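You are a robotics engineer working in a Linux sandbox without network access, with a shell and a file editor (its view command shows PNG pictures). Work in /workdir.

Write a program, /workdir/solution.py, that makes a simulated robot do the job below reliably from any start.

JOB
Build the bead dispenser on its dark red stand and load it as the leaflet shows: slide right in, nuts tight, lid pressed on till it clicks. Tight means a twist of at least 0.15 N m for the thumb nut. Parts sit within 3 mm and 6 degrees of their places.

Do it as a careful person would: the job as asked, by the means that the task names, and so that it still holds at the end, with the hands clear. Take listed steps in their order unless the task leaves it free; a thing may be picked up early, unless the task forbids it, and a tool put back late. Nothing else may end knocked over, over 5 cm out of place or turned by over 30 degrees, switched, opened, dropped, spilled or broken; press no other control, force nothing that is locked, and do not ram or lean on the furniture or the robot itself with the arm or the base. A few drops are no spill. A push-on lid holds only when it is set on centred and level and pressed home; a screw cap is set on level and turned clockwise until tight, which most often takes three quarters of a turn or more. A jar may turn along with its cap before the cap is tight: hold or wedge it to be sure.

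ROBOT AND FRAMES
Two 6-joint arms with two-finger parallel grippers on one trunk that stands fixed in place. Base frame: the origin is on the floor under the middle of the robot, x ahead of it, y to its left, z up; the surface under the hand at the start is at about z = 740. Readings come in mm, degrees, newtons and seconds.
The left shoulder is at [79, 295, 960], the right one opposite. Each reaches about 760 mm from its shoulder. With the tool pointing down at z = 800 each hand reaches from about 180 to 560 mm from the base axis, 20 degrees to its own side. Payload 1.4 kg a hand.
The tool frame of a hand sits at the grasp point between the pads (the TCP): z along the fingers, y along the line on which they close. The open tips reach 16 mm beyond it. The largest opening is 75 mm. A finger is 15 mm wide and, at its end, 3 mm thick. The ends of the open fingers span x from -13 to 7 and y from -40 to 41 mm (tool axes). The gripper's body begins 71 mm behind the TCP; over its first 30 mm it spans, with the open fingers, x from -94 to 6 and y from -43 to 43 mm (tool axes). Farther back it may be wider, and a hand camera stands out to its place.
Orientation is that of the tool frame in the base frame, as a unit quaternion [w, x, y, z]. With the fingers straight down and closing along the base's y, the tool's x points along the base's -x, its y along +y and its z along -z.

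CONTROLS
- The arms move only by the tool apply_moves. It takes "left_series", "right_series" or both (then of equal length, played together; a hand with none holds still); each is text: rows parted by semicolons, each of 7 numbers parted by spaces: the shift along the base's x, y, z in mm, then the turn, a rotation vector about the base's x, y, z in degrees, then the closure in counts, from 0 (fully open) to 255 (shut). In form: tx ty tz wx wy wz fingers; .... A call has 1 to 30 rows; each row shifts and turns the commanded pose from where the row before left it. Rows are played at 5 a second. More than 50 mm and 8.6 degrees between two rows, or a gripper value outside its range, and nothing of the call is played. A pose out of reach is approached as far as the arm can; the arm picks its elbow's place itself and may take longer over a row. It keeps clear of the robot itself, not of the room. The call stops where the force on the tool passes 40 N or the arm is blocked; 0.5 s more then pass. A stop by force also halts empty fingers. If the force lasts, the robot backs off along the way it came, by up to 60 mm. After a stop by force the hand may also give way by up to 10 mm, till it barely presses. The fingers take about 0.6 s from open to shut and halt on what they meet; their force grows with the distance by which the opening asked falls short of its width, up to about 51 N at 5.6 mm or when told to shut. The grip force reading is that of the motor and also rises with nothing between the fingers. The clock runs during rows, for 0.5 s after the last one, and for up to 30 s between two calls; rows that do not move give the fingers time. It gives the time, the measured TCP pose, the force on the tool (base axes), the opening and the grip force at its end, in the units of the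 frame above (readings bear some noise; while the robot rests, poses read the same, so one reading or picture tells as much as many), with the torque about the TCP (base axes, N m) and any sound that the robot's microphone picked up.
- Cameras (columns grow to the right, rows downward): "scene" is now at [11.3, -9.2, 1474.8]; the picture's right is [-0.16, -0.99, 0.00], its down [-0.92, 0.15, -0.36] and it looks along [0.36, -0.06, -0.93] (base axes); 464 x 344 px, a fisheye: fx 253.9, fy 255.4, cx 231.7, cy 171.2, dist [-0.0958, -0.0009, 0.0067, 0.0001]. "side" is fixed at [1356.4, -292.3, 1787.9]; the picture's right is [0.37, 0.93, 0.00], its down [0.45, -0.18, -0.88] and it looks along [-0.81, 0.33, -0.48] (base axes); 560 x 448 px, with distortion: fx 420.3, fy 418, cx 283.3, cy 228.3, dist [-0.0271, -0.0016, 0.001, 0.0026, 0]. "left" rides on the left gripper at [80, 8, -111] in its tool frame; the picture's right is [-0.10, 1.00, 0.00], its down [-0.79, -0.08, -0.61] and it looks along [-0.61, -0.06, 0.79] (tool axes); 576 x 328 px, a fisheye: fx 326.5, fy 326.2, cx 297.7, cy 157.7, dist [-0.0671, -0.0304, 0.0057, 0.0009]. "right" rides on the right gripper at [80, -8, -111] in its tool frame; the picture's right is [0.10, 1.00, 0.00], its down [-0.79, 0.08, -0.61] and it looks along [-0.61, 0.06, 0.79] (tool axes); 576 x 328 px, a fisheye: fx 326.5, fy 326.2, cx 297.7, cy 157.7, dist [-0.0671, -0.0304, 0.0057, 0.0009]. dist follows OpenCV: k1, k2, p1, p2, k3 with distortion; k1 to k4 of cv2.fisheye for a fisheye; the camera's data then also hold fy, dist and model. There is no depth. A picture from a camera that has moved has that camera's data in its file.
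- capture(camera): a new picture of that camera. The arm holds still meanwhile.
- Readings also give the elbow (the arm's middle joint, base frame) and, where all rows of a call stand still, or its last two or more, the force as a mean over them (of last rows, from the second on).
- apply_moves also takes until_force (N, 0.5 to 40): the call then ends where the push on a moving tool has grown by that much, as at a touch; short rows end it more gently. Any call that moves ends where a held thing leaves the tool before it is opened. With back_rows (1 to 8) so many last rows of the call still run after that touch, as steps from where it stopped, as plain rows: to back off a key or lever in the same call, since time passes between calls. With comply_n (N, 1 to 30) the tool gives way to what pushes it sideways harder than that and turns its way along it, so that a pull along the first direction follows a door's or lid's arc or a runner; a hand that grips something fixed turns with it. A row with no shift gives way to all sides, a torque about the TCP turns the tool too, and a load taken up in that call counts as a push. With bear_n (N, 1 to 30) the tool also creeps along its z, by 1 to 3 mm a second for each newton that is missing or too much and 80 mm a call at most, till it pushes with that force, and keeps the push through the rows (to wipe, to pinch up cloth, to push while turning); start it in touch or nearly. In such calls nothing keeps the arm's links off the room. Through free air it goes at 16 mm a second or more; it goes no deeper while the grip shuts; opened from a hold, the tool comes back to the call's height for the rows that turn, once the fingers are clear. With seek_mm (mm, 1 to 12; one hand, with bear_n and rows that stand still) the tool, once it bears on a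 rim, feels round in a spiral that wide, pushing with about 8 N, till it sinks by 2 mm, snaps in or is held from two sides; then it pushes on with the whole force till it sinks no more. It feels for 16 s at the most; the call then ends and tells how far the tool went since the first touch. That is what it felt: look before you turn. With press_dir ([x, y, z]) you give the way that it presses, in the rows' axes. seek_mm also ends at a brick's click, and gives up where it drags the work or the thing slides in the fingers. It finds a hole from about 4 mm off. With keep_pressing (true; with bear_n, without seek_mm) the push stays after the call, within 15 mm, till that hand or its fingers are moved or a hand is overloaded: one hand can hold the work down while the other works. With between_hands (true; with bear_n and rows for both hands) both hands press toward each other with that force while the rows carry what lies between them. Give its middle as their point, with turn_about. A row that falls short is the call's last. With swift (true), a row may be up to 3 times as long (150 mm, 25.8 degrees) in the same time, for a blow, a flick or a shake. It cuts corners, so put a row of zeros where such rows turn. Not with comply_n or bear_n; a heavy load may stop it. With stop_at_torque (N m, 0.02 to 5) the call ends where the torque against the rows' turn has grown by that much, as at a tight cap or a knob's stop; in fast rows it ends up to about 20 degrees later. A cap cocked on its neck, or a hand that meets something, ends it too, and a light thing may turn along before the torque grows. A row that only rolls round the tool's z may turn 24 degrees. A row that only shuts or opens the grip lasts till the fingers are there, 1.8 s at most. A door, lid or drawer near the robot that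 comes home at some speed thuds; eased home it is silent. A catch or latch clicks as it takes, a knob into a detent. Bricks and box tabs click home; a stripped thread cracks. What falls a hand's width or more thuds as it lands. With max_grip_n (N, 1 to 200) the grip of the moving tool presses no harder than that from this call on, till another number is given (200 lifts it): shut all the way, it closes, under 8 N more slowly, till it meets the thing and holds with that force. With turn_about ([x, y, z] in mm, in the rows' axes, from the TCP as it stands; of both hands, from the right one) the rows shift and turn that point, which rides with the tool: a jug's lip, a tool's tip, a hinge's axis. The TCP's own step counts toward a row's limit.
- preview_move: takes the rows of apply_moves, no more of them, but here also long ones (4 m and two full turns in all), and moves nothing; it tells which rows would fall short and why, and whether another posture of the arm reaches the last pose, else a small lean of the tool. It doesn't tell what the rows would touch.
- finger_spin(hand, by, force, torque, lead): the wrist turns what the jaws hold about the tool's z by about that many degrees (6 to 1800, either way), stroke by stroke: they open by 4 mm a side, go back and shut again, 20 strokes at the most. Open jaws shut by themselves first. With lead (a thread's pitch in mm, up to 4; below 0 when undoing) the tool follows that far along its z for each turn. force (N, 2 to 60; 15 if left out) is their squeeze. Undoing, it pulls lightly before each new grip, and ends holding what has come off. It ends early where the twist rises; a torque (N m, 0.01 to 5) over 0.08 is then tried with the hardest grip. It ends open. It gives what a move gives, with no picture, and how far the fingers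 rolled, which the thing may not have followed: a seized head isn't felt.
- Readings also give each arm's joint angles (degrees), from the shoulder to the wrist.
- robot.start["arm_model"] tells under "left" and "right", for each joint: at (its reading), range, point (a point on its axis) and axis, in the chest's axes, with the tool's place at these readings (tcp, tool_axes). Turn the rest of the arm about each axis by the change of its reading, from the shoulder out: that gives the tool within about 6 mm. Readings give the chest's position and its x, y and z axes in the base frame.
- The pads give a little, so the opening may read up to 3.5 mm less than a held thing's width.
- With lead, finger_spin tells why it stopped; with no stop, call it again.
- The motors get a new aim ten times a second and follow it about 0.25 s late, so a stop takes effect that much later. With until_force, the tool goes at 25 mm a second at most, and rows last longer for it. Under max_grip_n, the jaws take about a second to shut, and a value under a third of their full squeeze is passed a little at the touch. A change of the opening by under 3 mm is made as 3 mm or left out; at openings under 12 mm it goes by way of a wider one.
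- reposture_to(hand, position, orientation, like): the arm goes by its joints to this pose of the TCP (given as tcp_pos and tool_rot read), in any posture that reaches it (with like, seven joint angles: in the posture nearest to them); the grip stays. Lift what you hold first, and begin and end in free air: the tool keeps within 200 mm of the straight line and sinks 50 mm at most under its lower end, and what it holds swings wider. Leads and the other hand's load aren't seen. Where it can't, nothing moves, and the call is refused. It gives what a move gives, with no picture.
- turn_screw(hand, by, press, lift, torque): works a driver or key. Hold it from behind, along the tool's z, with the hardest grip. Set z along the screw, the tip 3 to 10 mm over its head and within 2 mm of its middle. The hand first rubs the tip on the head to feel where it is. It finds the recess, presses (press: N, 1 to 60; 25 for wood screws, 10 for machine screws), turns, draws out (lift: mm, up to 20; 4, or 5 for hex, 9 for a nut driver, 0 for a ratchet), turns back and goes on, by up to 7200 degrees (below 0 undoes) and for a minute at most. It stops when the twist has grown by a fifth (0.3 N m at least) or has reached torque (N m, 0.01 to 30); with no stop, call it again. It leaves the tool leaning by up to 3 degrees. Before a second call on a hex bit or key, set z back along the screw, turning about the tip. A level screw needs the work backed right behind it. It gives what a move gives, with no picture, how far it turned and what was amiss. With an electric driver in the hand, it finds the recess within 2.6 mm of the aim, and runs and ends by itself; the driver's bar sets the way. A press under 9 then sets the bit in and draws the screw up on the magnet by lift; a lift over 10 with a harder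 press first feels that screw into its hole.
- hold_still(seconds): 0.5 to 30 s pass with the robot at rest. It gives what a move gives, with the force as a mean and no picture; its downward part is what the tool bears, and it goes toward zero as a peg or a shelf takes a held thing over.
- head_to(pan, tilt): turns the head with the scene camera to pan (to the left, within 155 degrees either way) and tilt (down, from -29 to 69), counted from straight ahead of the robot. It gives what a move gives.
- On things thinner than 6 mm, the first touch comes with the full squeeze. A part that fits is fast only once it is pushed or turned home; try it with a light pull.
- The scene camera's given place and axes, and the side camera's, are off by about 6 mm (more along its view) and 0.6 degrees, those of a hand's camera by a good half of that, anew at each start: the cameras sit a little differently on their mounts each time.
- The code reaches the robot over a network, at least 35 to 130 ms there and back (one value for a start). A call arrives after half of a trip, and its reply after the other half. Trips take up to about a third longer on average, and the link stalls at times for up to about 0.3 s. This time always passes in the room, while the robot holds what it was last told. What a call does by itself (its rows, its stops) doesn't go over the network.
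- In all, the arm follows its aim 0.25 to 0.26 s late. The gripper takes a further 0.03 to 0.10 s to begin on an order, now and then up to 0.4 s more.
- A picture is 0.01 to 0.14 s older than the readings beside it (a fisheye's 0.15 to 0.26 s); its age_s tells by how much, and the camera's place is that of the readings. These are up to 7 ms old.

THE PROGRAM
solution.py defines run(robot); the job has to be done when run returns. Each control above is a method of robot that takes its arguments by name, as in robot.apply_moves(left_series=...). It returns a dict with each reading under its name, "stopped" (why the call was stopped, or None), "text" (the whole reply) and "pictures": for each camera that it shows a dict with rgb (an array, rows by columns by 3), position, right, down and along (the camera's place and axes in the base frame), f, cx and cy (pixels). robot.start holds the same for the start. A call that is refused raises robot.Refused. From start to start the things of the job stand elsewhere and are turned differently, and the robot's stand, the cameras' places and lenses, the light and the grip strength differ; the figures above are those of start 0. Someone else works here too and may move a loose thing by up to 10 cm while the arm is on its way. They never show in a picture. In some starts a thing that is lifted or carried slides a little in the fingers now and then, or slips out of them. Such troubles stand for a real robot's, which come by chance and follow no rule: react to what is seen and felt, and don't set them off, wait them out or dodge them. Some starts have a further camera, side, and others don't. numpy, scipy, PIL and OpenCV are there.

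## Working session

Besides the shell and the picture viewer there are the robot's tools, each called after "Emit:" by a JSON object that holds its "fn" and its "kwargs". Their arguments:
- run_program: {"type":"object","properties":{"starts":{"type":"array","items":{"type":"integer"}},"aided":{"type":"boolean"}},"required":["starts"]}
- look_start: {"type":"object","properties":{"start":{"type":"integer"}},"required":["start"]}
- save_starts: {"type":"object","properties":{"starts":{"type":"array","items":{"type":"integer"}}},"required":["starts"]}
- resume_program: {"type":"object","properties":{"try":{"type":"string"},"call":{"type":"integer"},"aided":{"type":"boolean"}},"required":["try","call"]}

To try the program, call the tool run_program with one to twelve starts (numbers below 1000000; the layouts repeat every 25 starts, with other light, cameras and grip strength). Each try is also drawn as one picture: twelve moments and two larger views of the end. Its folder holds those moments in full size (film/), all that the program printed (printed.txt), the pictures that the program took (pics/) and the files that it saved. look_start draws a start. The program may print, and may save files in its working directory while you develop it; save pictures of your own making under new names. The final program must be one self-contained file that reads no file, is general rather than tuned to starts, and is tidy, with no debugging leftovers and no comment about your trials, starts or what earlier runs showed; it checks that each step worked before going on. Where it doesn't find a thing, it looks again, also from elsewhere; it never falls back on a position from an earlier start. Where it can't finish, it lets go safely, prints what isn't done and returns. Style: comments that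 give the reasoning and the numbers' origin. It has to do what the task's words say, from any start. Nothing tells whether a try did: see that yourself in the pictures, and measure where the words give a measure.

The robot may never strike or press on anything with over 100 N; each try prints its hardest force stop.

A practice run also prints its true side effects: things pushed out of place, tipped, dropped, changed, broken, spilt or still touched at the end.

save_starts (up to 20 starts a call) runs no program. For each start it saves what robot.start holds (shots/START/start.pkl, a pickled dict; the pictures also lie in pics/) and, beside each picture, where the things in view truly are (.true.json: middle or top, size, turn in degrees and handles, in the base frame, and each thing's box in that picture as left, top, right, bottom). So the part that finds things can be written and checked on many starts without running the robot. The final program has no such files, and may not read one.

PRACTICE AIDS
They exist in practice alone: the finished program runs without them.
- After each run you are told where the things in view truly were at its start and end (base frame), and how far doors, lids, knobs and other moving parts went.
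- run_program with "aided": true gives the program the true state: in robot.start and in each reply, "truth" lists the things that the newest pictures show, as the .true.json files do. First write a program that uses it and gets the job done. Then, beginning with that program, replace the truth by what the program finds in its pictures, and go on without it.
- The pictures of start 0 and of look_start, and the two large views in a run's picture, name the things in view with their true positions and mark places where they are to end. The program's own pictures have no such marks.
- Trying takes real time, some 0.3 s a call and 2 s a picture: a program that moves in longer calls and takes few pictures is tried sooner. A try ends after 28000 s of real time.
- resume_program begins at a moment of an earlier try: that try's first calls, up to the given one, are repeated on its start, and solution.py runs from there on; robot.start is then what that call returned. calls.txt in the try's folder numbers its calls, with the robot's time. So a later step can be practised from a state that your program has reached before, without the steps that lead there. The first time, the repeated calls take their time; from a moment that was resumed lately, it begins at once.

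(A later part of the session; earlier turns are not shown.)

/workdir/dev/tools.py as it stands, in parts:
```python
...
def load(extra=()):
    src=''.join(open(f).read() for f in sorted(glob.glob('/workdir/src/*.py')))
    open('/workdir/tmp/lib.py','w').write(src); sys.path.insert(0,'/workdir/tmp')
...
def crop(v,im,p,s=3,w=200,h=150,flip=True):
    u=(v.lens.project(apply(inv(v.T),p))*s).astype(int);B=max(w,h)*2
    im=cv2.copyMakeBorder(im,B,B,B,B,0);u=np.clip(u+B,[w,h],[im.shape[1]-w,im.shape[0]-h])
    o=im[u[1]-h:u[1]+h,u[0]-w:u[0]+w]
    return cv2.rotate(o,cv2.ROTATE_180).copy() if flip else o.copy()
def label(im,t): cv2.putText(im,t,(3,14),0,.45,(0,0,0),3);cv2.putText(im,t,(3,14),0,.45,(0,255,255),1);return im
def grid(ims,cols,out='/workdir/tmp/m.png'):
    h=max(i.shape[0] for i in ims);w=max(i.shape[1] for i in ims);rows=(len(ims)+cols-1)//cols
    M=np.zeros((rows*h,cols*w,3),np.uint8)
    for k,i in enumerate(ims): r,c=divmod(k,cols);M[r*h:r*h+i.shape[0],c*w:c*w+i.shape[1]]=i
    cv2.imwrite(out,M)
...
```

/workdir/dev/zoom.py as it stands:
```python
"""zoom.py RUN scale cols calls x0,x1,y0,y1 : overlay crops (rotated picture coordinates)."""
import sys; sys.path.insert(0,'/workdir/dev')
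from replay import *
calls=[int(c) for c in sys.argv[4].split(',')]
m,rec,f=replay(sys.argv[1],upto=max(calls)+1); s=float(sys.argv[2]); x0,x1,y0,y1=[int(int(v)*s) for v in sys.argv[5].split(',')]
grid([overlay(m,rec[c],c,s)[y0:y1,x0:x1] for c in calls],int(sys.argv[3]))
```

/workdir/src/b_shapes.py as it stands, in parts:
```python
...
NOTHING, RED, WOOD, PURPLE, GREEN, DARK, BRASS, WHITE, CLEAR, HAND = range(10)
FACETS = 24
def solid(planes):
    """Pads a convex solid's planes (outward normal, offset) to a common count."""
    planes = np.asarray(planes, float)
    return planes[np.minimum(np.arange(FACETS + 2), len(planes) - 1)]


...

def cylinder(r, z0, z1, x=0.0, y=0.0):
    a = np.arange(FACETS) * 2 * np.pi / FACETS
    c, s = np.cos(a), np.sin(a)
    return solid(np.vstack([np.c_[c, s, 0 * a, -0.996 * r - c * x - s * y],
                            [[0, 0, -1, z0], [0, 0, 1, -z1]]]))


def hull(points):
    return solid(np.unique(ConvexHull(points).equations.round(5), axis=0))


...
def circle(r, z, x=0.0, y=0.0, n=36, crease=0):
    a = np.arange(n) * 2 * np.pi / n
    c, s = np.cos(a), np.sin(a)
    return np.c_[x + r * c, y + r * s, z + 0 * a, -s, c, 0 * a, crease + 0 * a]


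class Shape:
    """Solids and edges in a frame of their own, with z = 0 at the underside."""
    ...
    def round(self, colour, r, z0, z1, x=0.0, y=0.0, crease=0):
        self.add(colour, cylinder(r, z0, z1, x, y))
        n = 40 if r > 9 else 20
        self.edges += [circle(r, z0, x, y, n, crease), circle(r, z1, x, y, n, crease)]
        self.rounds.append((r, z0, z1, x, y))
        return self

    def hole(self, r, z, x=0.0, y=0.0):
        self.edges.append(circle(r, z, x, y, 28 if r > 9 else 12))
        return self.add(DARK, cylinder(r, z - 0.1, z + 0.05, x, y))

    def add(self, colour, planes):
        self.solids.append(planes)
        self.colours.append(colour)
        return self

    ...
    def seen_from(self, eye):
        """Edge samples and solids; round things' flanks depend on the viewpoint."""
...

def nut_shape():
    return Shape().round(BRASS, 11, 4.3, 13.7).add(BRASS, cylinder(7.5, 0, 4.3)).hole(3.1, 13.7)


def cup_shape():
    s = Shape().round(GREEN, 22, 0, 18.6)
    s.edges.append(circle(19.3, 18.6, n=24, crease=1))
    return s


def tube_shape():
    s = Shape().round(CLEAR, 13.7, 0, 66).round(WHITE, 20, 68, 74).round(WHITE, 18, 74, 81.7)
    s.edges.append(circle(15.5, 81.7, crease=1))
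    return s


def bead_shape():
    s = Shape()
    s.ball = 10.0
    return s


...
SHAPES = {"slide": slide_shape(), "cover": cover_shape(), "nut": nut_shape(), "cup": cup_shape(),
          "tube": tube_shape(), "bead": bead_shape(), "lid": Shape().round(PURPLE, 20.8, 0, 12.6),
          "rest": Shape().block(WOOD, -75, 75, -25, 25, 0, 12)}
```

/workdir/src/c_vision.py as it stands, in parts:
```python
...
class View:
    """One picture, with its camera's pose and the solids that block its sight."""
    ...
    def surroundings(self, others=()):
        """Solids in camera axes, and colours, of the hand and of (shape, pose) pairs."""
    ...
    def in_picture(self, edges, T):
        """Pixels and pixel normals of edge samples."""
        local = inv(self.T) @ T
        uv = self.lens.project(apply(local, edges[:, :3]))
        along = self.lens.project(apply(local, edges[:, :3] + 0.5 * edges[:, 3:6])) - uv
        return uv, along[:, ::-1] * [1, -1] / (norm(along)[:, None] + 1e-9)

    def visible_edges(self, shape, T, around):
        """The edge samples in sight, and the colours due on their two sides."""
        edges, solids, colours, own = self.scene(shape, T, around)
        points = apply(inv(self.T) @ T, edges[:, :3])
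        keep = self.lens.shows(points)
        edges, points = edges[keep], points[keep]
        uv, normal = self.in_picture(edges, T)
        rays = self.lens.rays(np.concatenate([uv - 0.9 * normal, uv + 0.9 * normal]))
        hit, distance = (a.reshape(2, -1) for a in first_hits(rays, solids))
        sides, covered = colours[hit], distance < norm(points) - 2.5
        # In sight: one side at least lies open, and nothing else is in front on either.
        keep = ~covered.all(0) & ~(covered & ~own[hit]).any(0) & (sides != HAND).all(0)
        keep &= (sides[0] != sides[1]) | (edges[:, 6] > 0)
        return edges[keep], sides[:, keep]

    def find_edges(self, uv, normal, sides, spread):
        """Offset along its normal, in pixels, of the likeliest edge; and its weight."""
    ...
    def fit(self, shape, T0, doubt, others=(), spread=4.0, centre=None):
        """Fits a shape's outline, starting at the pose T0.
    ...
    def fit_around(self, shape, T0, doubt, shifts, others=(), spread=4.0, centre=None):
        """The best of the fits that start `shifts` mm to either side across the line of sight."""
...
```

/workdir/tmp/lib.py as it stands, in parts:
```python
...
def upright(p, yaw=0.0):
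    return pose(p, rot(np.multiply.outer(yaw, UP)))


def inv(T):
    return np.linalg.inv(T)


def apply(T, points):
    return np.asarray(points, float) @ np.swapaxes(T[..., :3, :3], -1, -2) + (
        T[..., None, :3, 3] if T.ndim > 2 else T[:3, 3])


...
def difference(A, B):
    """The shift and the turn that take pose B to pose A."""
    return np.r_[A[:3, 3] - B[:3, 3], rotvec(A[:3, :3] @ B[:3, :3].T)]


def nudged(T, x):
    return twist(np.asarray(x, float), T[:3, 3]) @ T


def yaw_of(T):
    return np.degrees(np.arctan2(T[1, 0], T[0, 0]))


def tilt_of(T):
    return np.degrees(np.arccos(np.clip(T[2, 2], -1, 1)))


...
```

```bash
cd /workdir && for s in 17 14; do sed -n '/^TUBE/,/^BEAD/p' runs/010_start$s/out.txt | sed -E 's/lag \[[^]]*\]//' | grep -v "settle\|off" | cut -c1-250|head -22; done; python3 - <<'E'
import pickle
for s in (17,14,12):
    H=pickle.load(open(f'/workdir/tmp/h_010_start{s}.pkl','rb')); print(s,[(h['call'],round(h['fits']['tube'][1],2)) for h in H if 'tube' in h['fits']])
E
```

```text
TUBE 0.0 right 0 20
  refit tube 0.52 132 [ 9.44 -3.89 -1.93  0.1  -0.01 -0.  ] anchor 0.0 0 [([312.0, -568.0, 781.0], -179.0, 0, [740.0, 822.0])]
  refit tube 0.48 134 [-0.17  0.16 -0.95  0.1  -0.04 -0.  ] anchor 0.0 0 [([312.0, -568.0, 781.0], -179.0, 0, [740.0, 822.0])]
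  refit 0.5 135 [-0.58  0.07 -0.17  0.08 -0.02 -0.  ]
  refit 0.49 135 [ 0.32  0.23  0.91  0.04 -0.03 -0.  ] [ 1.54 -0.29 -1.24  0.03 -0.02 -0.11]
  closed  F [-1.7, 1.1, 0.4] Tq [0.0, -0.05, 0.0] op 38.1 48.6 
  lifted  F [0.7, 0.0, -2.3] Tq [-0.05, 0.01, 0.01] op 38.1 49.3 
   WIDE 0.5015642448880331 0.5080551972698973 [-1.76  0.34  0.23  0.93  0.5  -0.  ]
  inhand 0.5 108 [-1.75  0.35  0.27  0.93  0.51 -0.  ] [([314.0, -571.0, 820.0], -178.0, 2, [778.0, 861.0])]
  sight 0.95 182 [ 50.54 -30.59   0.81] local [-1.61 -0.6  -0.34  0.29 -0.21 -0.03]
   WIDE 0.5666493478169043 0.6207785926628531 [ 1.77 -1.86 -2.26 -1.68 -1.01  0.  ]
  line 0.96 85 [0.35 0.73 0.34] held 0.57 60 [ 0.64 -0.26 -1.19 -0.98 -0.12  0.  ] err [ 1.57 -0.85 -1.58 -0.64  0.14  0.43] [([417.0, -370.0, 889.0], -135.0, 2, [847.0, 931.0])]
   WIDE 0.5680831840326046 0.5873939968449506 [ 1.28 -2.39 -1.38 -1.12 -1.01 -0.  ]
  line 0.93 85 [-0.08 -0.79  0.43] held 0.57 58 [ 0.78 -0.31 -0.42 -0.09 -0.56 -0.  ] err [ 2.3   0.04 -1.11 -0.31 -0.55  0.27] [([416.0, -368.0, 890.0], -135.0, 2, [848.0, 932.0])]
  line 0.92 86 [-0.4   0.18 -0.21] held 0.61 58 [ 0.49 -0.51 -0.31 -0.23 -0.37 -0.  ] err [ 2.39 -0.06  0.76 -0.23 -0.53  0.09] [([416.0, -368.0, 893.0], -136.0, 2, [851.0, 934.0])]
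  z 10 [-0.8  0.2 10.9  0.1  0.1 -0.2]  down  F [0.6, -0.2, 0.3] Tq [-0.03, 0.02, -0.01] op 37.4 46.0 
  z 3 [-0.9  2.   9.3  0.7 -0.3 -0.2]  down  F [0.2, -2.8, 14.6] Tq [0.11, 0.16, 0.05] op 37.4 45.8 
  z -3 [-1.5  1.8  7.8  0.9 -0.5 -0.2]  down  F [-2.3, -4.3, 22.3] Tq [0.11, 0.24, 0.03] op 37.4 45.5 
  open  F [-0.3, 0.1, 1.6] Tq [0.07, 0.06, -0.02] op 47.5 0.1 
  after 0.14 59 [-0.15 -3.1  94.42] [-0.4   1.29 -5.16] [([522.0, -436.0, 757.0], -69.0, 85, [726.0, 789.0])]
BEAD 2.035902939028126 right 0 0
TUBE 7.976909007130431 right 35 30
  refit tube 0.36 105 [-6.57 -8.86 -3.23  0.08 -0.    0.  ] anchor 0.0 0 [([327.0, -252.0, 781.0], -106.0, 0, [740.0, 822.0])]
  MOVED
  refit tube 0.33 106 [-7.09 -6.79 -0.38  0.02  0.02 -0.  ] anchor 0.0 0 [([327.0, -252.0, 781.0], -106.0, 0, [740.0, 822.0])]
  MOVED
  refit tube 0.36 105 [-7.21 -6.86 -0.35  0.02  0.03 -0.  ] anchor 0.0 0 [([327.0, -252.0, 781.0], -106.0, 0, [740.0, 822.0])]
  MOVED
  refit 0.42 113 [-6.72 -9.98 -3.94  0.03  0.07 -0.  ]
  refit 0.3 136 [-3.07 -6.34 -2.84  0.03  0.04 -0.  ] [-0.46  0.18  1.96  0.16 -0.01  0.31]
  closed  F [-0.8, 0.2, -0.6] Tq [-0.01, 0.0, 0.0] op 38.7 55.1  stops so far: 5, the hardest at 59 N
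  lifted  F [1.1, -0.8, -2.3] Tq [0.02, -0.05, -0.01] op 38.7 55.9  stops so far: 5, the hardest at 59 N
   WIDE 0.2963119416074319 0.29758657701877933 [-3.83 -0.08 -1.18  0.45  2.34 -0.  ]
  inhand 0.3 99 [-3.9   0.18 -1.1   0.51  2.36 -0.  ] [([334.0, -251.0, 821.0], -104.0, 2, [779.0, 863.0])]
  sight 0.12 70 [-29.46 -88.65  54.53] local [-0.  0.  0. -0.  0. -0.]
   WIDE 0.3909224724710578 0.40940145738054035 [ 0.65 -3.85 -1.62 -2.92 -0.42  0.  ]
  line 0.29 39 [-1.31 -3.95 -2.32] held 0.39 101 [ 0.38 -3.84 -1.37 -2.79 -0.5   0.  ] err [-29.09 -97.12  63.55  -0.26   3.68 -34.93] [([483.0, -16.0, 950.0], -22.0, 4, [907.0, 992.0])]
   WIDE 0.273324200298105 0.4038859818315153 [ 0.74 -3.84 -2.   -3.06  0.03  0.  ]
  line 0.31 41 [-0.25 -4.41 -2.22] held 0.4 101 [ 0.74 -3.84 -2.   -3.06  0.03  0.  ] err [-29.32 -97.1   61.54  -0.03   3.82 -34.75] [([482.0, -15.0, 947.0], -22.0, 4, [904.0, 990.0])]
   WIDE 0.347047118920212 0.4185517898290465 [ 0.91 -3.74 -1.63 -2.82 -0.7   0.  ]
  line 0.63 47 [-0.24 -3.58 -1.52] held 0.35 96 [ 0.2  -3.09 -1.41 -2.08 -0.21  0.  ] err [-29.87 -94.35  61.75   0.37   4.16 -34.64] [([481.0, -15.0, 946.0], -22.0, 4, [904.0, 989.0])]
  z 10 [-32.8 -96.7  68.7   0.    4.4 -34.8]  down  F [5.5, 4.1, 1.3] Tq [-0.02, 0.02, 0.0] op 38.7 55.1  stops so far: 5, the hardest at 59 N
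  wig [-30.56 -95.12  72.49   0.52   4.07 -34.77]    F [-2.4, -0.5, -0.3] Tq [0.02, 0.01, 0.02] op 38.7 55.0  stops so far: 5, the hardest at 59 N
17 [(250, np.float64(0.52)), (252, np.float64(0.48)), (254, np.float64(0.48)), (258, np.float64(0.47)), (262, np.float64(0.5)), (270, np.float64(0.58)), (273, np.float64(0.59)), (276, np.float64(0.61)), (285, np.float64(0.14))]
14 [(359, np.float64(0.36)), (361, np.float64(0.33)), (363, np.float64(0.36)), (365, np.float64(0.42)), (372, np.float64(0.3)), (376, np.float64(0.28)), (387, np.float64(0.4)), (395, np.float64(0.4)), (403, np.float64(0.39)), (418, np.float64(0.15))]
12 [(355, np.float64(0.43)), (357, np.float64(0.44)), (359, np.float64(0.41)), (361, np.float64(0.17)), (367, np.float64(0.18)), (371, np.float64(0.32)), (378, np.float64(0.42)), (380, np.float64(0.35)), (382, np.float64(0.38)), (391, np.float64(0.07))]
```

```bash
cd /workdir && cat > dev/stops.py <<'E'
import sys,pickle,re
L=[e for e in pickle.load(open(sys.argv[1]+'/log.pkl','rb')) if e[0]!='note']
lo,hi=(int(sys.argv[2]),int(sys.argv[3])) if len(sys.argv)>2 else (0,len(L))
for i,e in enumerate(L):
    if not lo<=i<=hi or i==0: continue
    if isinstance(e[2],tuple): print(i,e[2]); continue
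    r=e[2]; x=[l for l in r['text'].split('\n') if not l.startswith(('left','right','chest','head','clock','stops so far','picture'))]
    if e[0]=='apply_moves' and (x or len(sys.argv)>4):
        s='left' if 'left_series' in e[1] else 'right'
        print(i,s[0],e[1][s+'_series'].count(';')+1,r[s+'_tcp_pos'],r[s+'_joint angles'],r[s+'_force'],' | '.join(x)[:260])
E
python3 dev/stops.py runs/010_start14 300 420
```

```text
308 r 1 [628.0, 32.6, 831.3] [23.6, 83.3, 0.0, 13.3, 41.8, 54.0, -35.4] [-1.8, -5.6, 15.2] stopped in row 1 (right hand): the force on the tool passed its limit at 59 N (the readings are from after the stop); the commanded pose is now the measured one
309 r 8 [637.3, 38.4, 863.3] [23.5, 80.9, 0.0, 13.3, 39.7, 52.9, -35.2] [0.0, -0.7, 3.9] stopped in row 3 (right hand): the force on the tool passed its limit at 44 N (the readings are from after the stop); the commanded pose is now the measured one
310 r 11 [623.5, 29.6, 822.3] [23.8, 80.2, 0.0, 20.4, 39.7, 55.2, -35.9] [6.3, 2.0, -1.7] stopped in row 4 (right hand): the arm was blocked; the commanded pose is now the measured one
320 r 18 [497.8, 117.3, 987.9] [45.2, 65.3, 0.0, 8.6, 64.8, 92.6, -11.5] [7.3, 7.4, 7.5] stopped in row 14 (right hand): the force on the tool passed its limit at 40 N (the readings are from after the stop); the commanded pose is now the measured one
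322 r 11 [451.2, 67.3, 826.4] [46.6, 76.5, 0.0, 16.9, 73.7, 98.0, -11.2] [-9.0, -7.8, -2.7] stopped in row 3 (right hand): the arm was blocked; the commanded pose is now the measured one
```

```bash
cd /workdir && python3 dev/stops.py runs/010_start14 374 384 all; python3 dev/zoom.py runs/010_start17 2.2 3 250,254,262,270,276,285 170,400,100,328
```

```text
374 r 1 [333.1, -248.5, 822.5] [22.5, 19.0, 0.0, 122.2, 49.0, 124.0, 100.0] [-0.8, 0.2, -0.6] 
375 r 4 [333.1, -248.5, 862.6] [22.5, 14.3, 0.0, 117.8, 58.2, 124.0, 100.0] [1.1, -0.8, -2.3] 
377 r 25 [480.1, -16.6, 992.7] [35.0, 57.3, 0.0, 15.6, 86.6, 100.1, 27.5] [0.0, -0.9, -0.2] 
379 r 12 [472.3, -33.4, 998.0] [33.9, 54.8, 0.0, 18.6, 89.0, 101.0, 32.0] [3.6, 2.6, 0.4] 
380 r 1 [478.1, -29.4, 994.5] [33.9, 50.4, 0.0, 28.4, 81.6, 101.0, 32.1] [-4.8, -4.1, -3.3] 
381 r 4 [482.4, -24.2, 983.0] [35.0, 41.5, 0.0, 48.4, 65.6, 102.5, 27.0] [-4.4, -3.0, -3.6] 
382 r 1 [482.6, -24.6, 983.8] [35.2, 41.8, 0.0, 47.7, 66.0, 103.0, 26.6] [-5.9, -3.8, -4.0] 
383 r 1 [483.1, -23.9, 985.4] [35.3, 42.4, 0.0, 46.3, 67.0, 103.5, 26.6] [-5.0, -3.8, -2.4] 
384 r 1 [483.1, -23.9, 985.4] [35.3, 42.4, 0.0, 46.3, 67.0, 103.5, 26.6] [-4.0, -3.4, -3.3] 
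log ends
```

View /workdir/tmp/m.png

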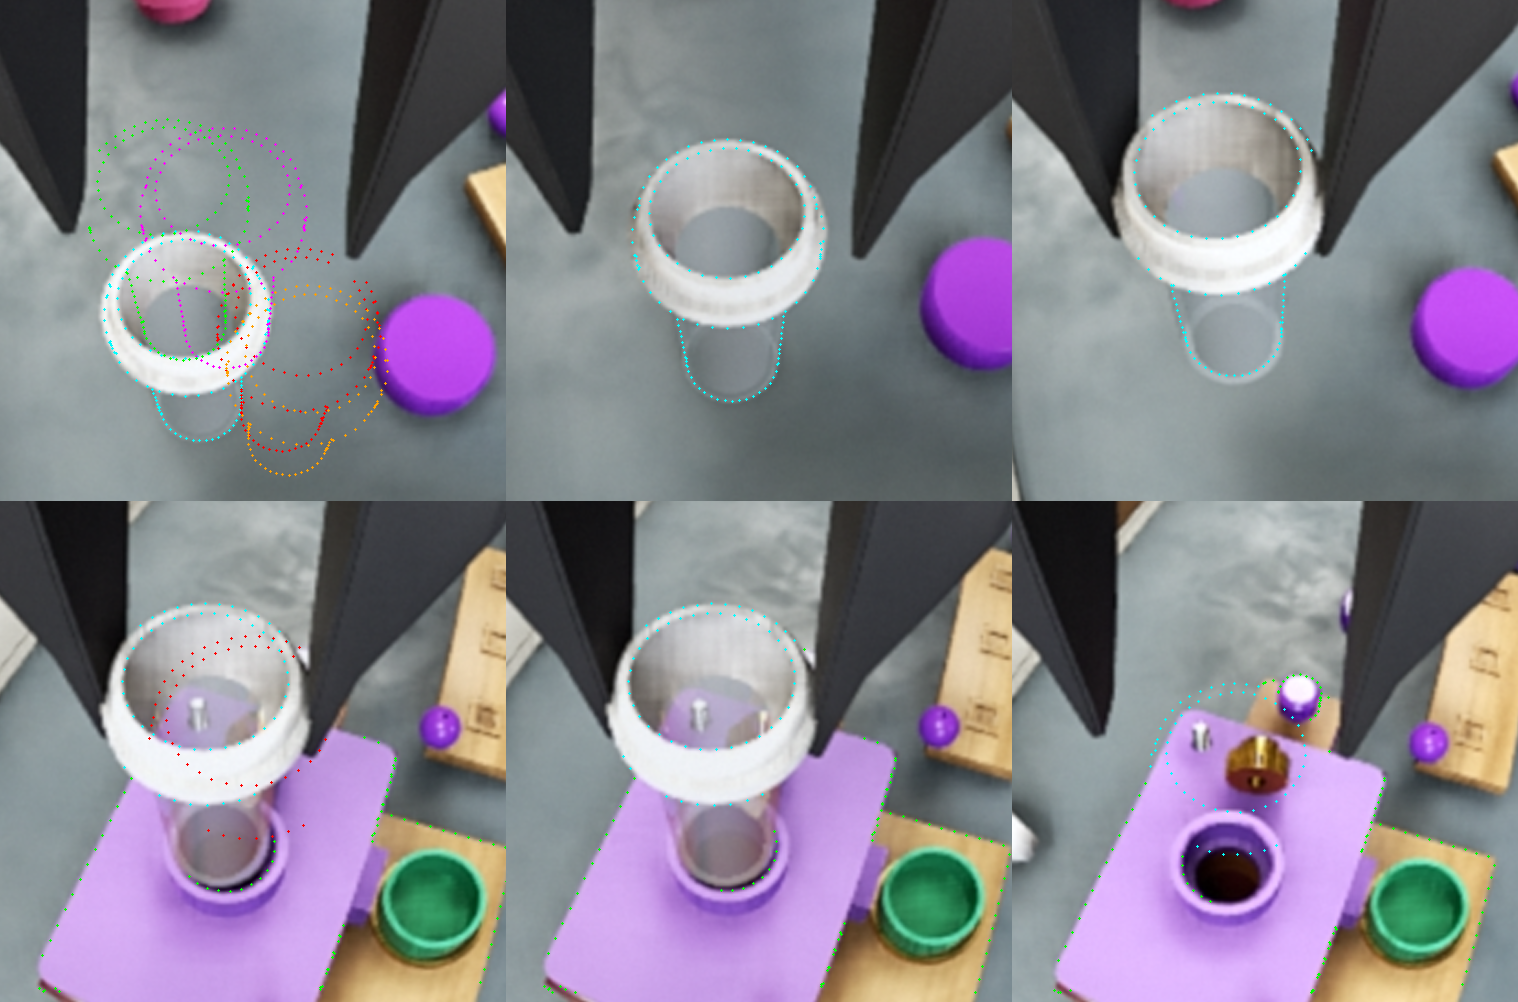

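```bash
cd /workdir && cat > dev/hv.py <<'E'
from tools import *
def unpack(p): return dict(p,rgb=cv2.imdecode(np.frombuffer(p['rgb'],np.uint8),1))
def items(kind,minscore=0.3,runs='*'):
    for f in sorted(glob.glob(f'/workdir/tmp/h_{runs}.pkl')):
        for h in pickle.load(open(f,'rb')):
            if kind in h['fits'] and h['fits'][kind][1]>=minscore:
                h['name']=f.split('/')[-1][2:-4]+':'+str(h['call']); yield h
def view_of(h,kind):
    L,score,count,T,hand,n=h['fits'][kind]; return View(unpack(h['picture']),T,hand,h['opening']),T@L
E
cat > tmp/t1.py <<'E'
import sys; sys.path.insert(0,'/workdir/dev')
from hv import *
ims=[]
for kind,names,z,s in (('tube',['010_start14:363','010_start14:376','010_start12:359'],45,2.4),('lid',None,6,4),('cup',None,9,3.5)):
    L=list(items(kind,0.2)); print(kind,[(h['name'][-6:],round(h['fits'][kind][1],2)) for h in L])
    L=[h for h in L if h['name'] in names] if names else [L[0],L[len(L)//3],L[-4]]
    for h in L:
        v,T=view_of(h,kind); im=cv2.resize(unpack(h['picture'])['rgb'][...,::-1],None,fx=s,fy=s,interpolation=cv2.INTER_CUBIC)
        ims.append(label(crop(v,im,apply(T,[0,0,z]),s,220,200),h['name']))
grid(ims,3)
E
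python3 tmp/t1.py
```

```text
tube [('12:355', np.float64(0.43)), ('12:357', np.float64(0.44)), ('12:359', np.float64(0.41)), ('12:371', np.float64(0.32)), ('12:378', np.float64(0.42)), ('12:380', np.float64(0.35)), ('12:382', np.float64(0.38)), ('14:359', np.float64(0.36)), ('14:361', np.float64(0.33)), ('14:363', np.float64(0.36)), ('14:365', np.float64(0.42)), ('14:372', np.float64(0.3)), ('14:376', np.float64(0.28)), ('14:387', np.float64(0.4)), ('14:395', np.float64(0.4)), ('14:403', np.float64(0.39)), ('17:250', np.float64(0.52)), ('17:252', np.float64(0.48)), ('17:254', np.float64(0.48)), ('17:258', np.float64(0.47)), ('17:262', np.float64(0.5)), ('17:270', np.float64(0.58)), ('17:273', np.float64(0.59)), ('17:276', np.float64(0.61))]
lid [('12:492', np.float64(0.86)), ('12:494', np.float64(0.96)), ('12:496', np.float64(0.88)), ('12:504', np.float64(0.81)), ('12:508', np.float64(1.0)), ('12:515', np.float64(0.95)), ('12:522', np.float64(0.94)), ('12:527', np.float64(1.0)), ('14:556', np.float64(0.85)), ('14:558', np.float64(0.89)), ('14:582', np.float64(0.22)), ('14:590', np.float64(0.26)), ('14:598', np.float64(0.24)), ('17:376', np.float64(0.88)), ('17:378', np.float64(0.93)), ('17:380', np.float64(0.87)), ('17:388', np.float64(0.81)), ('17:392', np.float64(1.0)), ('17:402', np.float64(1.0)), ('17:409', np.float64(1.0))]
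cup [('12:316', np.float64(0.89)), ('12:318', np.float64(0.9)), ('12:320', np.float64(0.87)), ('12:323', np.float64(0.84)), ('12:327', np.float64(0.77)), ('12:333', np.float64(0.57)), ('12:338', np.float64(0.6)), ('12:342', np.float64(0.6)), ('12:350', np.float64(0.5)), ('14:305', np.float64(0.74)), ('14:319', np.float64(0.67)), ('14:329', np.float64(0.41)), ('14:337', np.float64(0.46)), ('14:345', np.float64(0.46)), ('17:211', np.float64(0.83)), ('17:213', np.float64(0.86)), ('17:215', np.float64(0.88)), ('17:218', np.float64(0.87)), ('17:222', np.float64(0.71)), ('17:230', np.float64(0.71)), ('17:233', np.float64(0.71)), ('17:241', np.float64(0.74)), ('17:247', np.float64(0.77))]
```

View /workdir/tmp/m.png

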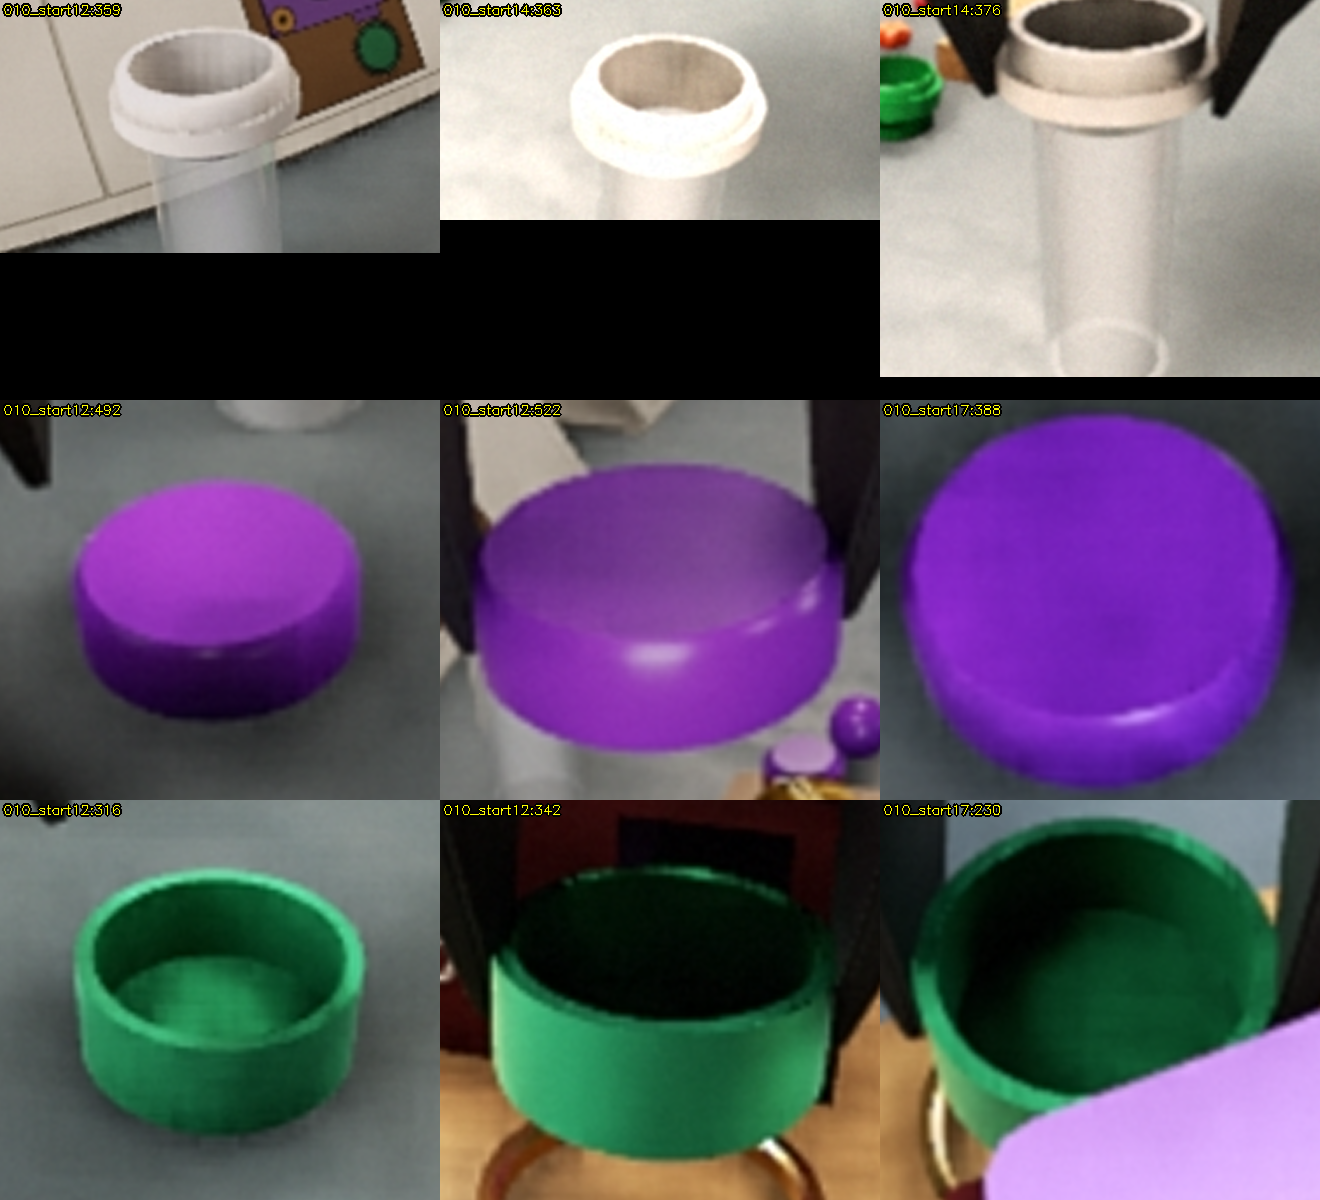

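```bash
cd /workdir && python3 - <<'E'
s=open('src/b_shapes.py').read()
a=s.index('def cylinder'); b=s.index('def hull')
s=s[:a]+'''def cylinder(r, z0, z1, x=0.0, y=0.0, taper=0.0):
    """An upright cylinder; with `taper` its radius shrinks by that much toward the top."""
    a = np.arange(FACETS) * 2 * np.pi / FACETS
    c, s, k = np.cos(a), np.sin(a), taper / (z1 - z0)
    return solid(np.vstack([np.c_[c, s, k + 0 * a, -0.996 * r - c * x - s * y - k * z0],
                            [[0, 0, -1, z0], [0, 0, 1, -z1]]]))


'''+s[b:]
s=s.replace('''    def hole(self, r, z, x=0.0, y=0.0):''','''    def bevel(self, colour, r, z0, z1, taper, crease=0):
        self.edges.append(circle(r - taper, z1, crease=crease))
        return self.add(colour, cylinder(r, z0, z1, taper=taper))

    def rim(self, r, z):
        self.edges.append(circle(r, z, n=28, crease=1))
        return self

    def hole(self, r, z, x=0.0, y=0.0):''')
open('src/b_shapes.py','w').write(s)
s=open('src/c_vision.py').read()
s=s.replace("[uv - 0.9 * normal, uv + 0.9 * normal]","[uv - 0.6 * normal, uv + 0.6 * normal]")
open('src/c_vision.py','w').write(s)
E
cat > dev/shapecal.py <<'E'
from hv import *
def calibrate(kind,make,p0,free,data,doubt,iters=4,sig=1.0):
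    p=dict(p0); poses=[T for v,T in data]
    for it in range(iters):
        sh=make(**p); H=np.eye(len(free))/sig**2; g=np.array([p0[k]-p[k] for k in free])/sig**2; sc=[]
        alts=[make(**dict(p,**{k:p[k]+.05})) for k in free]
        for n,(v,_) in enumerate(data):
            f=v.fit(sh,poses[n],doubt,(),4 if it else 5.5); T=f.T; sc.append(f.score)
            poses[n]=T if it<1 else poses[n]
            if f.score<.3: continue
            E,sides=v.visible_edges(sh,T,v.surroundings()); eye=(inv(T)@v.T)[:3,3]; A=sh.seen_from(eye)[0]
            idx=np.array([np.argmin(np.abs(A-e).sum(1)) for e in E]); uv,nr=v.in_picture(E,T); off,w=v.find_edges(uv,nr,sides,1.3)
            w=w/(1+(off/.6)**2)/.5**2
            Jp=np.stack([((v.in_picture(E,nudged(T,d*.01))[0]-uv)*nr).sum(1)/.01 for d in np.eye(6)],1)
            cols=[]
            for a in alts:
                B=a.seen_from(eye)[0]; cols.append(((v.in_picture(B[idx],T)[0]-uv)*nr).sum(1)/.05 if len(B)==len(A) else 0*off)
            Jt=np.stack(cols,1); Hp=Jp.T@(Jp*w[:,None])+np.diag(1/np.square(doubt)); C=Jt.T@(Jp*w[:,None]); K=C@np.linalg.inv(Hp)
            H+=Jt.T@(Jt*w[:,None])-K@C.T; g+=Jt.T@(w*off)-K@(Jp.T@(w*off)-np.diag(1/np.square(doubt))@difference(T,poses[n]))
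        d=np.linalg.solve(H,g)
        for k,x in zip(free,d): p[k]+=x
        print(kind,it,'score',np.round(np.percentile(sc,[10,50,90]),2),{k:round(float(p[k]),2) for k in free},np.sqrt(np.diag(np.linalg.inv(H))).round(2) if it==iters-1 else '')
    return p
def level(v,T): return v,upright(T[:3,3],yaw_of(T))
E
cat > tmp/t2.py <<'E'
import sys; sys.path.insert(0,'/workdir/dev')
from shapecal import *
def table(kind,m,z=765): 
    out=[level(*view_of(h,kind)) for h in items(kind,m) if view_of(h,kind)[1][2,3]<z+45]
    print(kind,len(out)); return out
d=[4,4,4,.4,.4,.01]
def nut(r,z0,z1,rc,rh): return Shape().round(BRASS,r,z0,z1).round(BRASS,rc,0,z0).hole(rh,z1).rim(r-.01,z1)
calibrate('nut',nut,dict(r=11,z0=4.3,z1=13.7,rc=7,rh=3.1),['z0','z1','rc','rh'],table('nut',.75),d)
def lid(r,z0,z1,t): return Shape().round(PURPLE,r,0,z0).bevel(PURPLE,r,z0,z1,t,1)
calibrate('lid',lid,dict(r=21,z0=11.8,z1=13,t=1.2),['z0','z1','t'],table('lid',.75),d)
def cup(r,z0,ri): return Shape().round(GREEN,r,0,z0).rim(ri,z0)
calibrate('cup',cup,dict(r=22,z0=18.6,ri=19.3),['z0','ri'],table('cup',.65),d)
def tube(r,rb,z0,z1,rn,z2,ri): return Shape().round(CLEAR,rb,0,z0).round(WHITE,r,z0,z1).round(WHITE,rn,z1,z2).rim(ri,z2)
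calibrate('tube',tube,dict(r=20,rb=13.7,z0=69,z1=73.5,rn=17.7,z2=82,ri=15.3),['rb','z0','z1','rn','z2','ri'],table('tube',.28),[4,4,4,1,1,.01],7,2)
E
python3 tmp/t2.py
```

```text
nut 29
nut 0 score [0.75 0.89 0.94] {'z0': 5.24, 'z1': 14.22, 'rc': 6.91, 'rh': 3.19} 
nut 1 score [0.87 0.91 0.95] {'z0': 5.42, 'z1': 14.18, 'rc': 7.1, 'rh': 3.21} 
nut 2 score [0.87 0.92 0.95] {'z0': 5.49, 'z1': 14.16, 'rc': 7.13, 'rh': 3.21} 
nut 3 score [0.87 0.92 0.95] {'z0': 5.51, 'z1': 14.15, 'rc': 7.14, 'rh': 3.21} [0.12 0.11 0.09 0.02]
lid 12
lid 0 score [0.69 0.71 0.88] {'z0': 11.58, 'z1': 13.05, 't': 1.25} 
lid 1 score [0.68 0.75 0.88] {'z0': 11.32, 'z1': 13.09, 't': 1.34} 
lid 2 score [0.69 0.81 0.89] {'z0': 11.07, 'z1': 13.13, 't': 1.44} 
lid 3 score [0.71 0.84 0.89] {'z0': 10.92, 'z1': 13.16, 't': 1.52} [0.11 0.07 0.04]
cup 16
cup 0 score [0.53 0.7  0.88] {'z0': 18.23, 'ri': 19.3} 
cup 1 score [0.53 0.71 0.88] {'z0': 18.14, 'ri': 19.3} 
cup 2 score [0.53 0.71 0.88] {'z0': 18.12, 'ri': 19.3} 
cup 3 score [0.53 0.71 0.88] {'z0': 18.11, 'ri': 19.3} [0.07 0.02]
tube 15
tube 0 score [0.31 0.48 0.54] {'rb': 13.7, 'z0': 70.35, 'z1': 74.64, 'rn': 17.6, 'z2': 82.76, 'ri': 15.16} 
tube 1 score [0.3  0.53 0.57] {'rb': 13.75, 'z0': 71.16, 'z1': 75.34, 'rn': 17.5, 'z2': 83.08, 'ri': 15.04} 
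tube 2 score [0.36 0.53 0.58] {'rb': 13.78, 'z0': 71.43, 'z1': 76.01, 'rn': 17.45, 'z2': 83.05, 'ri': 14.98} 
tube 3 score [0.38 0.55 0.59] {'rb': 13.79, 'z0': 71.54, 'z1': 76.45, 'rn': 17.42, 'z2': 82.86, 'ri': 14.94} 
tube 4 score [0.39 0.59 0.63] {'rb': 13.81, 'z0': 71.57, 'z1': 76.71, 'rn': 17.39, 'z2': 82.76, 'ri': 14.92} 
tube 5 score [0.38 0.59 0.63] {'rb': 13.83, 'z0': 71.54, 'z1': 76.8, 'rn': 17.37, 'z2': 82.68, 'ri': 14.91} 
tube 6 score [0.38 0.59 0.63] {'rb': 13.84, 'z0': 71.55, 'z1': 76.85, 'rn': 17.36, 'z2': 82.67, 'ri': 14.9} [0.04 0.55 0.54 0.04 0.54 0.03]
```

```bash
cd /workdir && python3 - <<'E'
s=open('src/b_shapes.py').read()
a=s.index('def nut_shape'); b=s.index('def bead_shape')
s=s[:a]+'''def nut_shape():
    return Shape().round(BRASS, 10.9, 5.45, 14).round(BRASS, 7.05, 0, 5.45).hole(3.17, 14).rim(10.89, 14)


def cup_shape():
    return Shape().round(GREEN, 22, 0, 18.1).rim(19.3, 18.1)


def tube_shape():
    return Shape().round(CLEAR, 13.8, 0, 70.9).round(WHITE, 20, 70.9, 76.2).round(WHITE, 17.4, 76.2, 82).rim(14.9, 82)


def lid_shape():
    return Shape().round(PURPLE, 21, 0, 10.8).bevel(PURPLE, 21, 10.8, 13.15, 1.55, crease=1)


'''+s[b:]
s=s.replace('"lid": Shape().round(PURPLE, 20.8, 0, 12.6)','"lid": lid_shape()')
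open('src/b_shapes.py','w').write(s)
E
cat > tmp/t3.py <<'E'
import sys; sys.path.insert(0,'/workdir/dev')
from hv import *
ims=[]
for h in items('tube',.2):
    if h['name'][-6:] in ('12:357','14:365','14:376','17:254','17:262','17:276'):
        v,T=view_of(h,'tube'); sh=SHAPES['tube']; f=v.fit_around(sh,T,[4,4,4,2,2,.01],(-3,0,3),(),5.5,apply(T,[0,0,72]))
        E,sides=v.visible_edges(sh,f.T,v.surroundings()); uv,nr=v.in_picture(E,f.T); off,w=v.find_edges(uv,nr,sides,1.3); s=3.3
        im=cv2.resize(unpack(h['picture'])['rgb'][...,::-1],None,fx=s,fy=s,interpolation=cv2.INTER_CUBIC).copy()
        for u,o,ww in zip(uv,off,w): cv2.circle(im,tuple(np.round((u+.5)*s-.5).astype(int)),1,(0,200,0) if ww>.5 and abs(o)<.9 else (255,0,0) if ww<.5 else (0,0,255),-1)
        ims.append(label(crop(v,im,apply(f.T,[0,0,45]),s,230,270),h['name']+f' {f.score:.2f} {tilt_of(f.T):.1f}'))
grid(ims,3)
E
python3 tmp/t3.py
```

```text
(no output)
```

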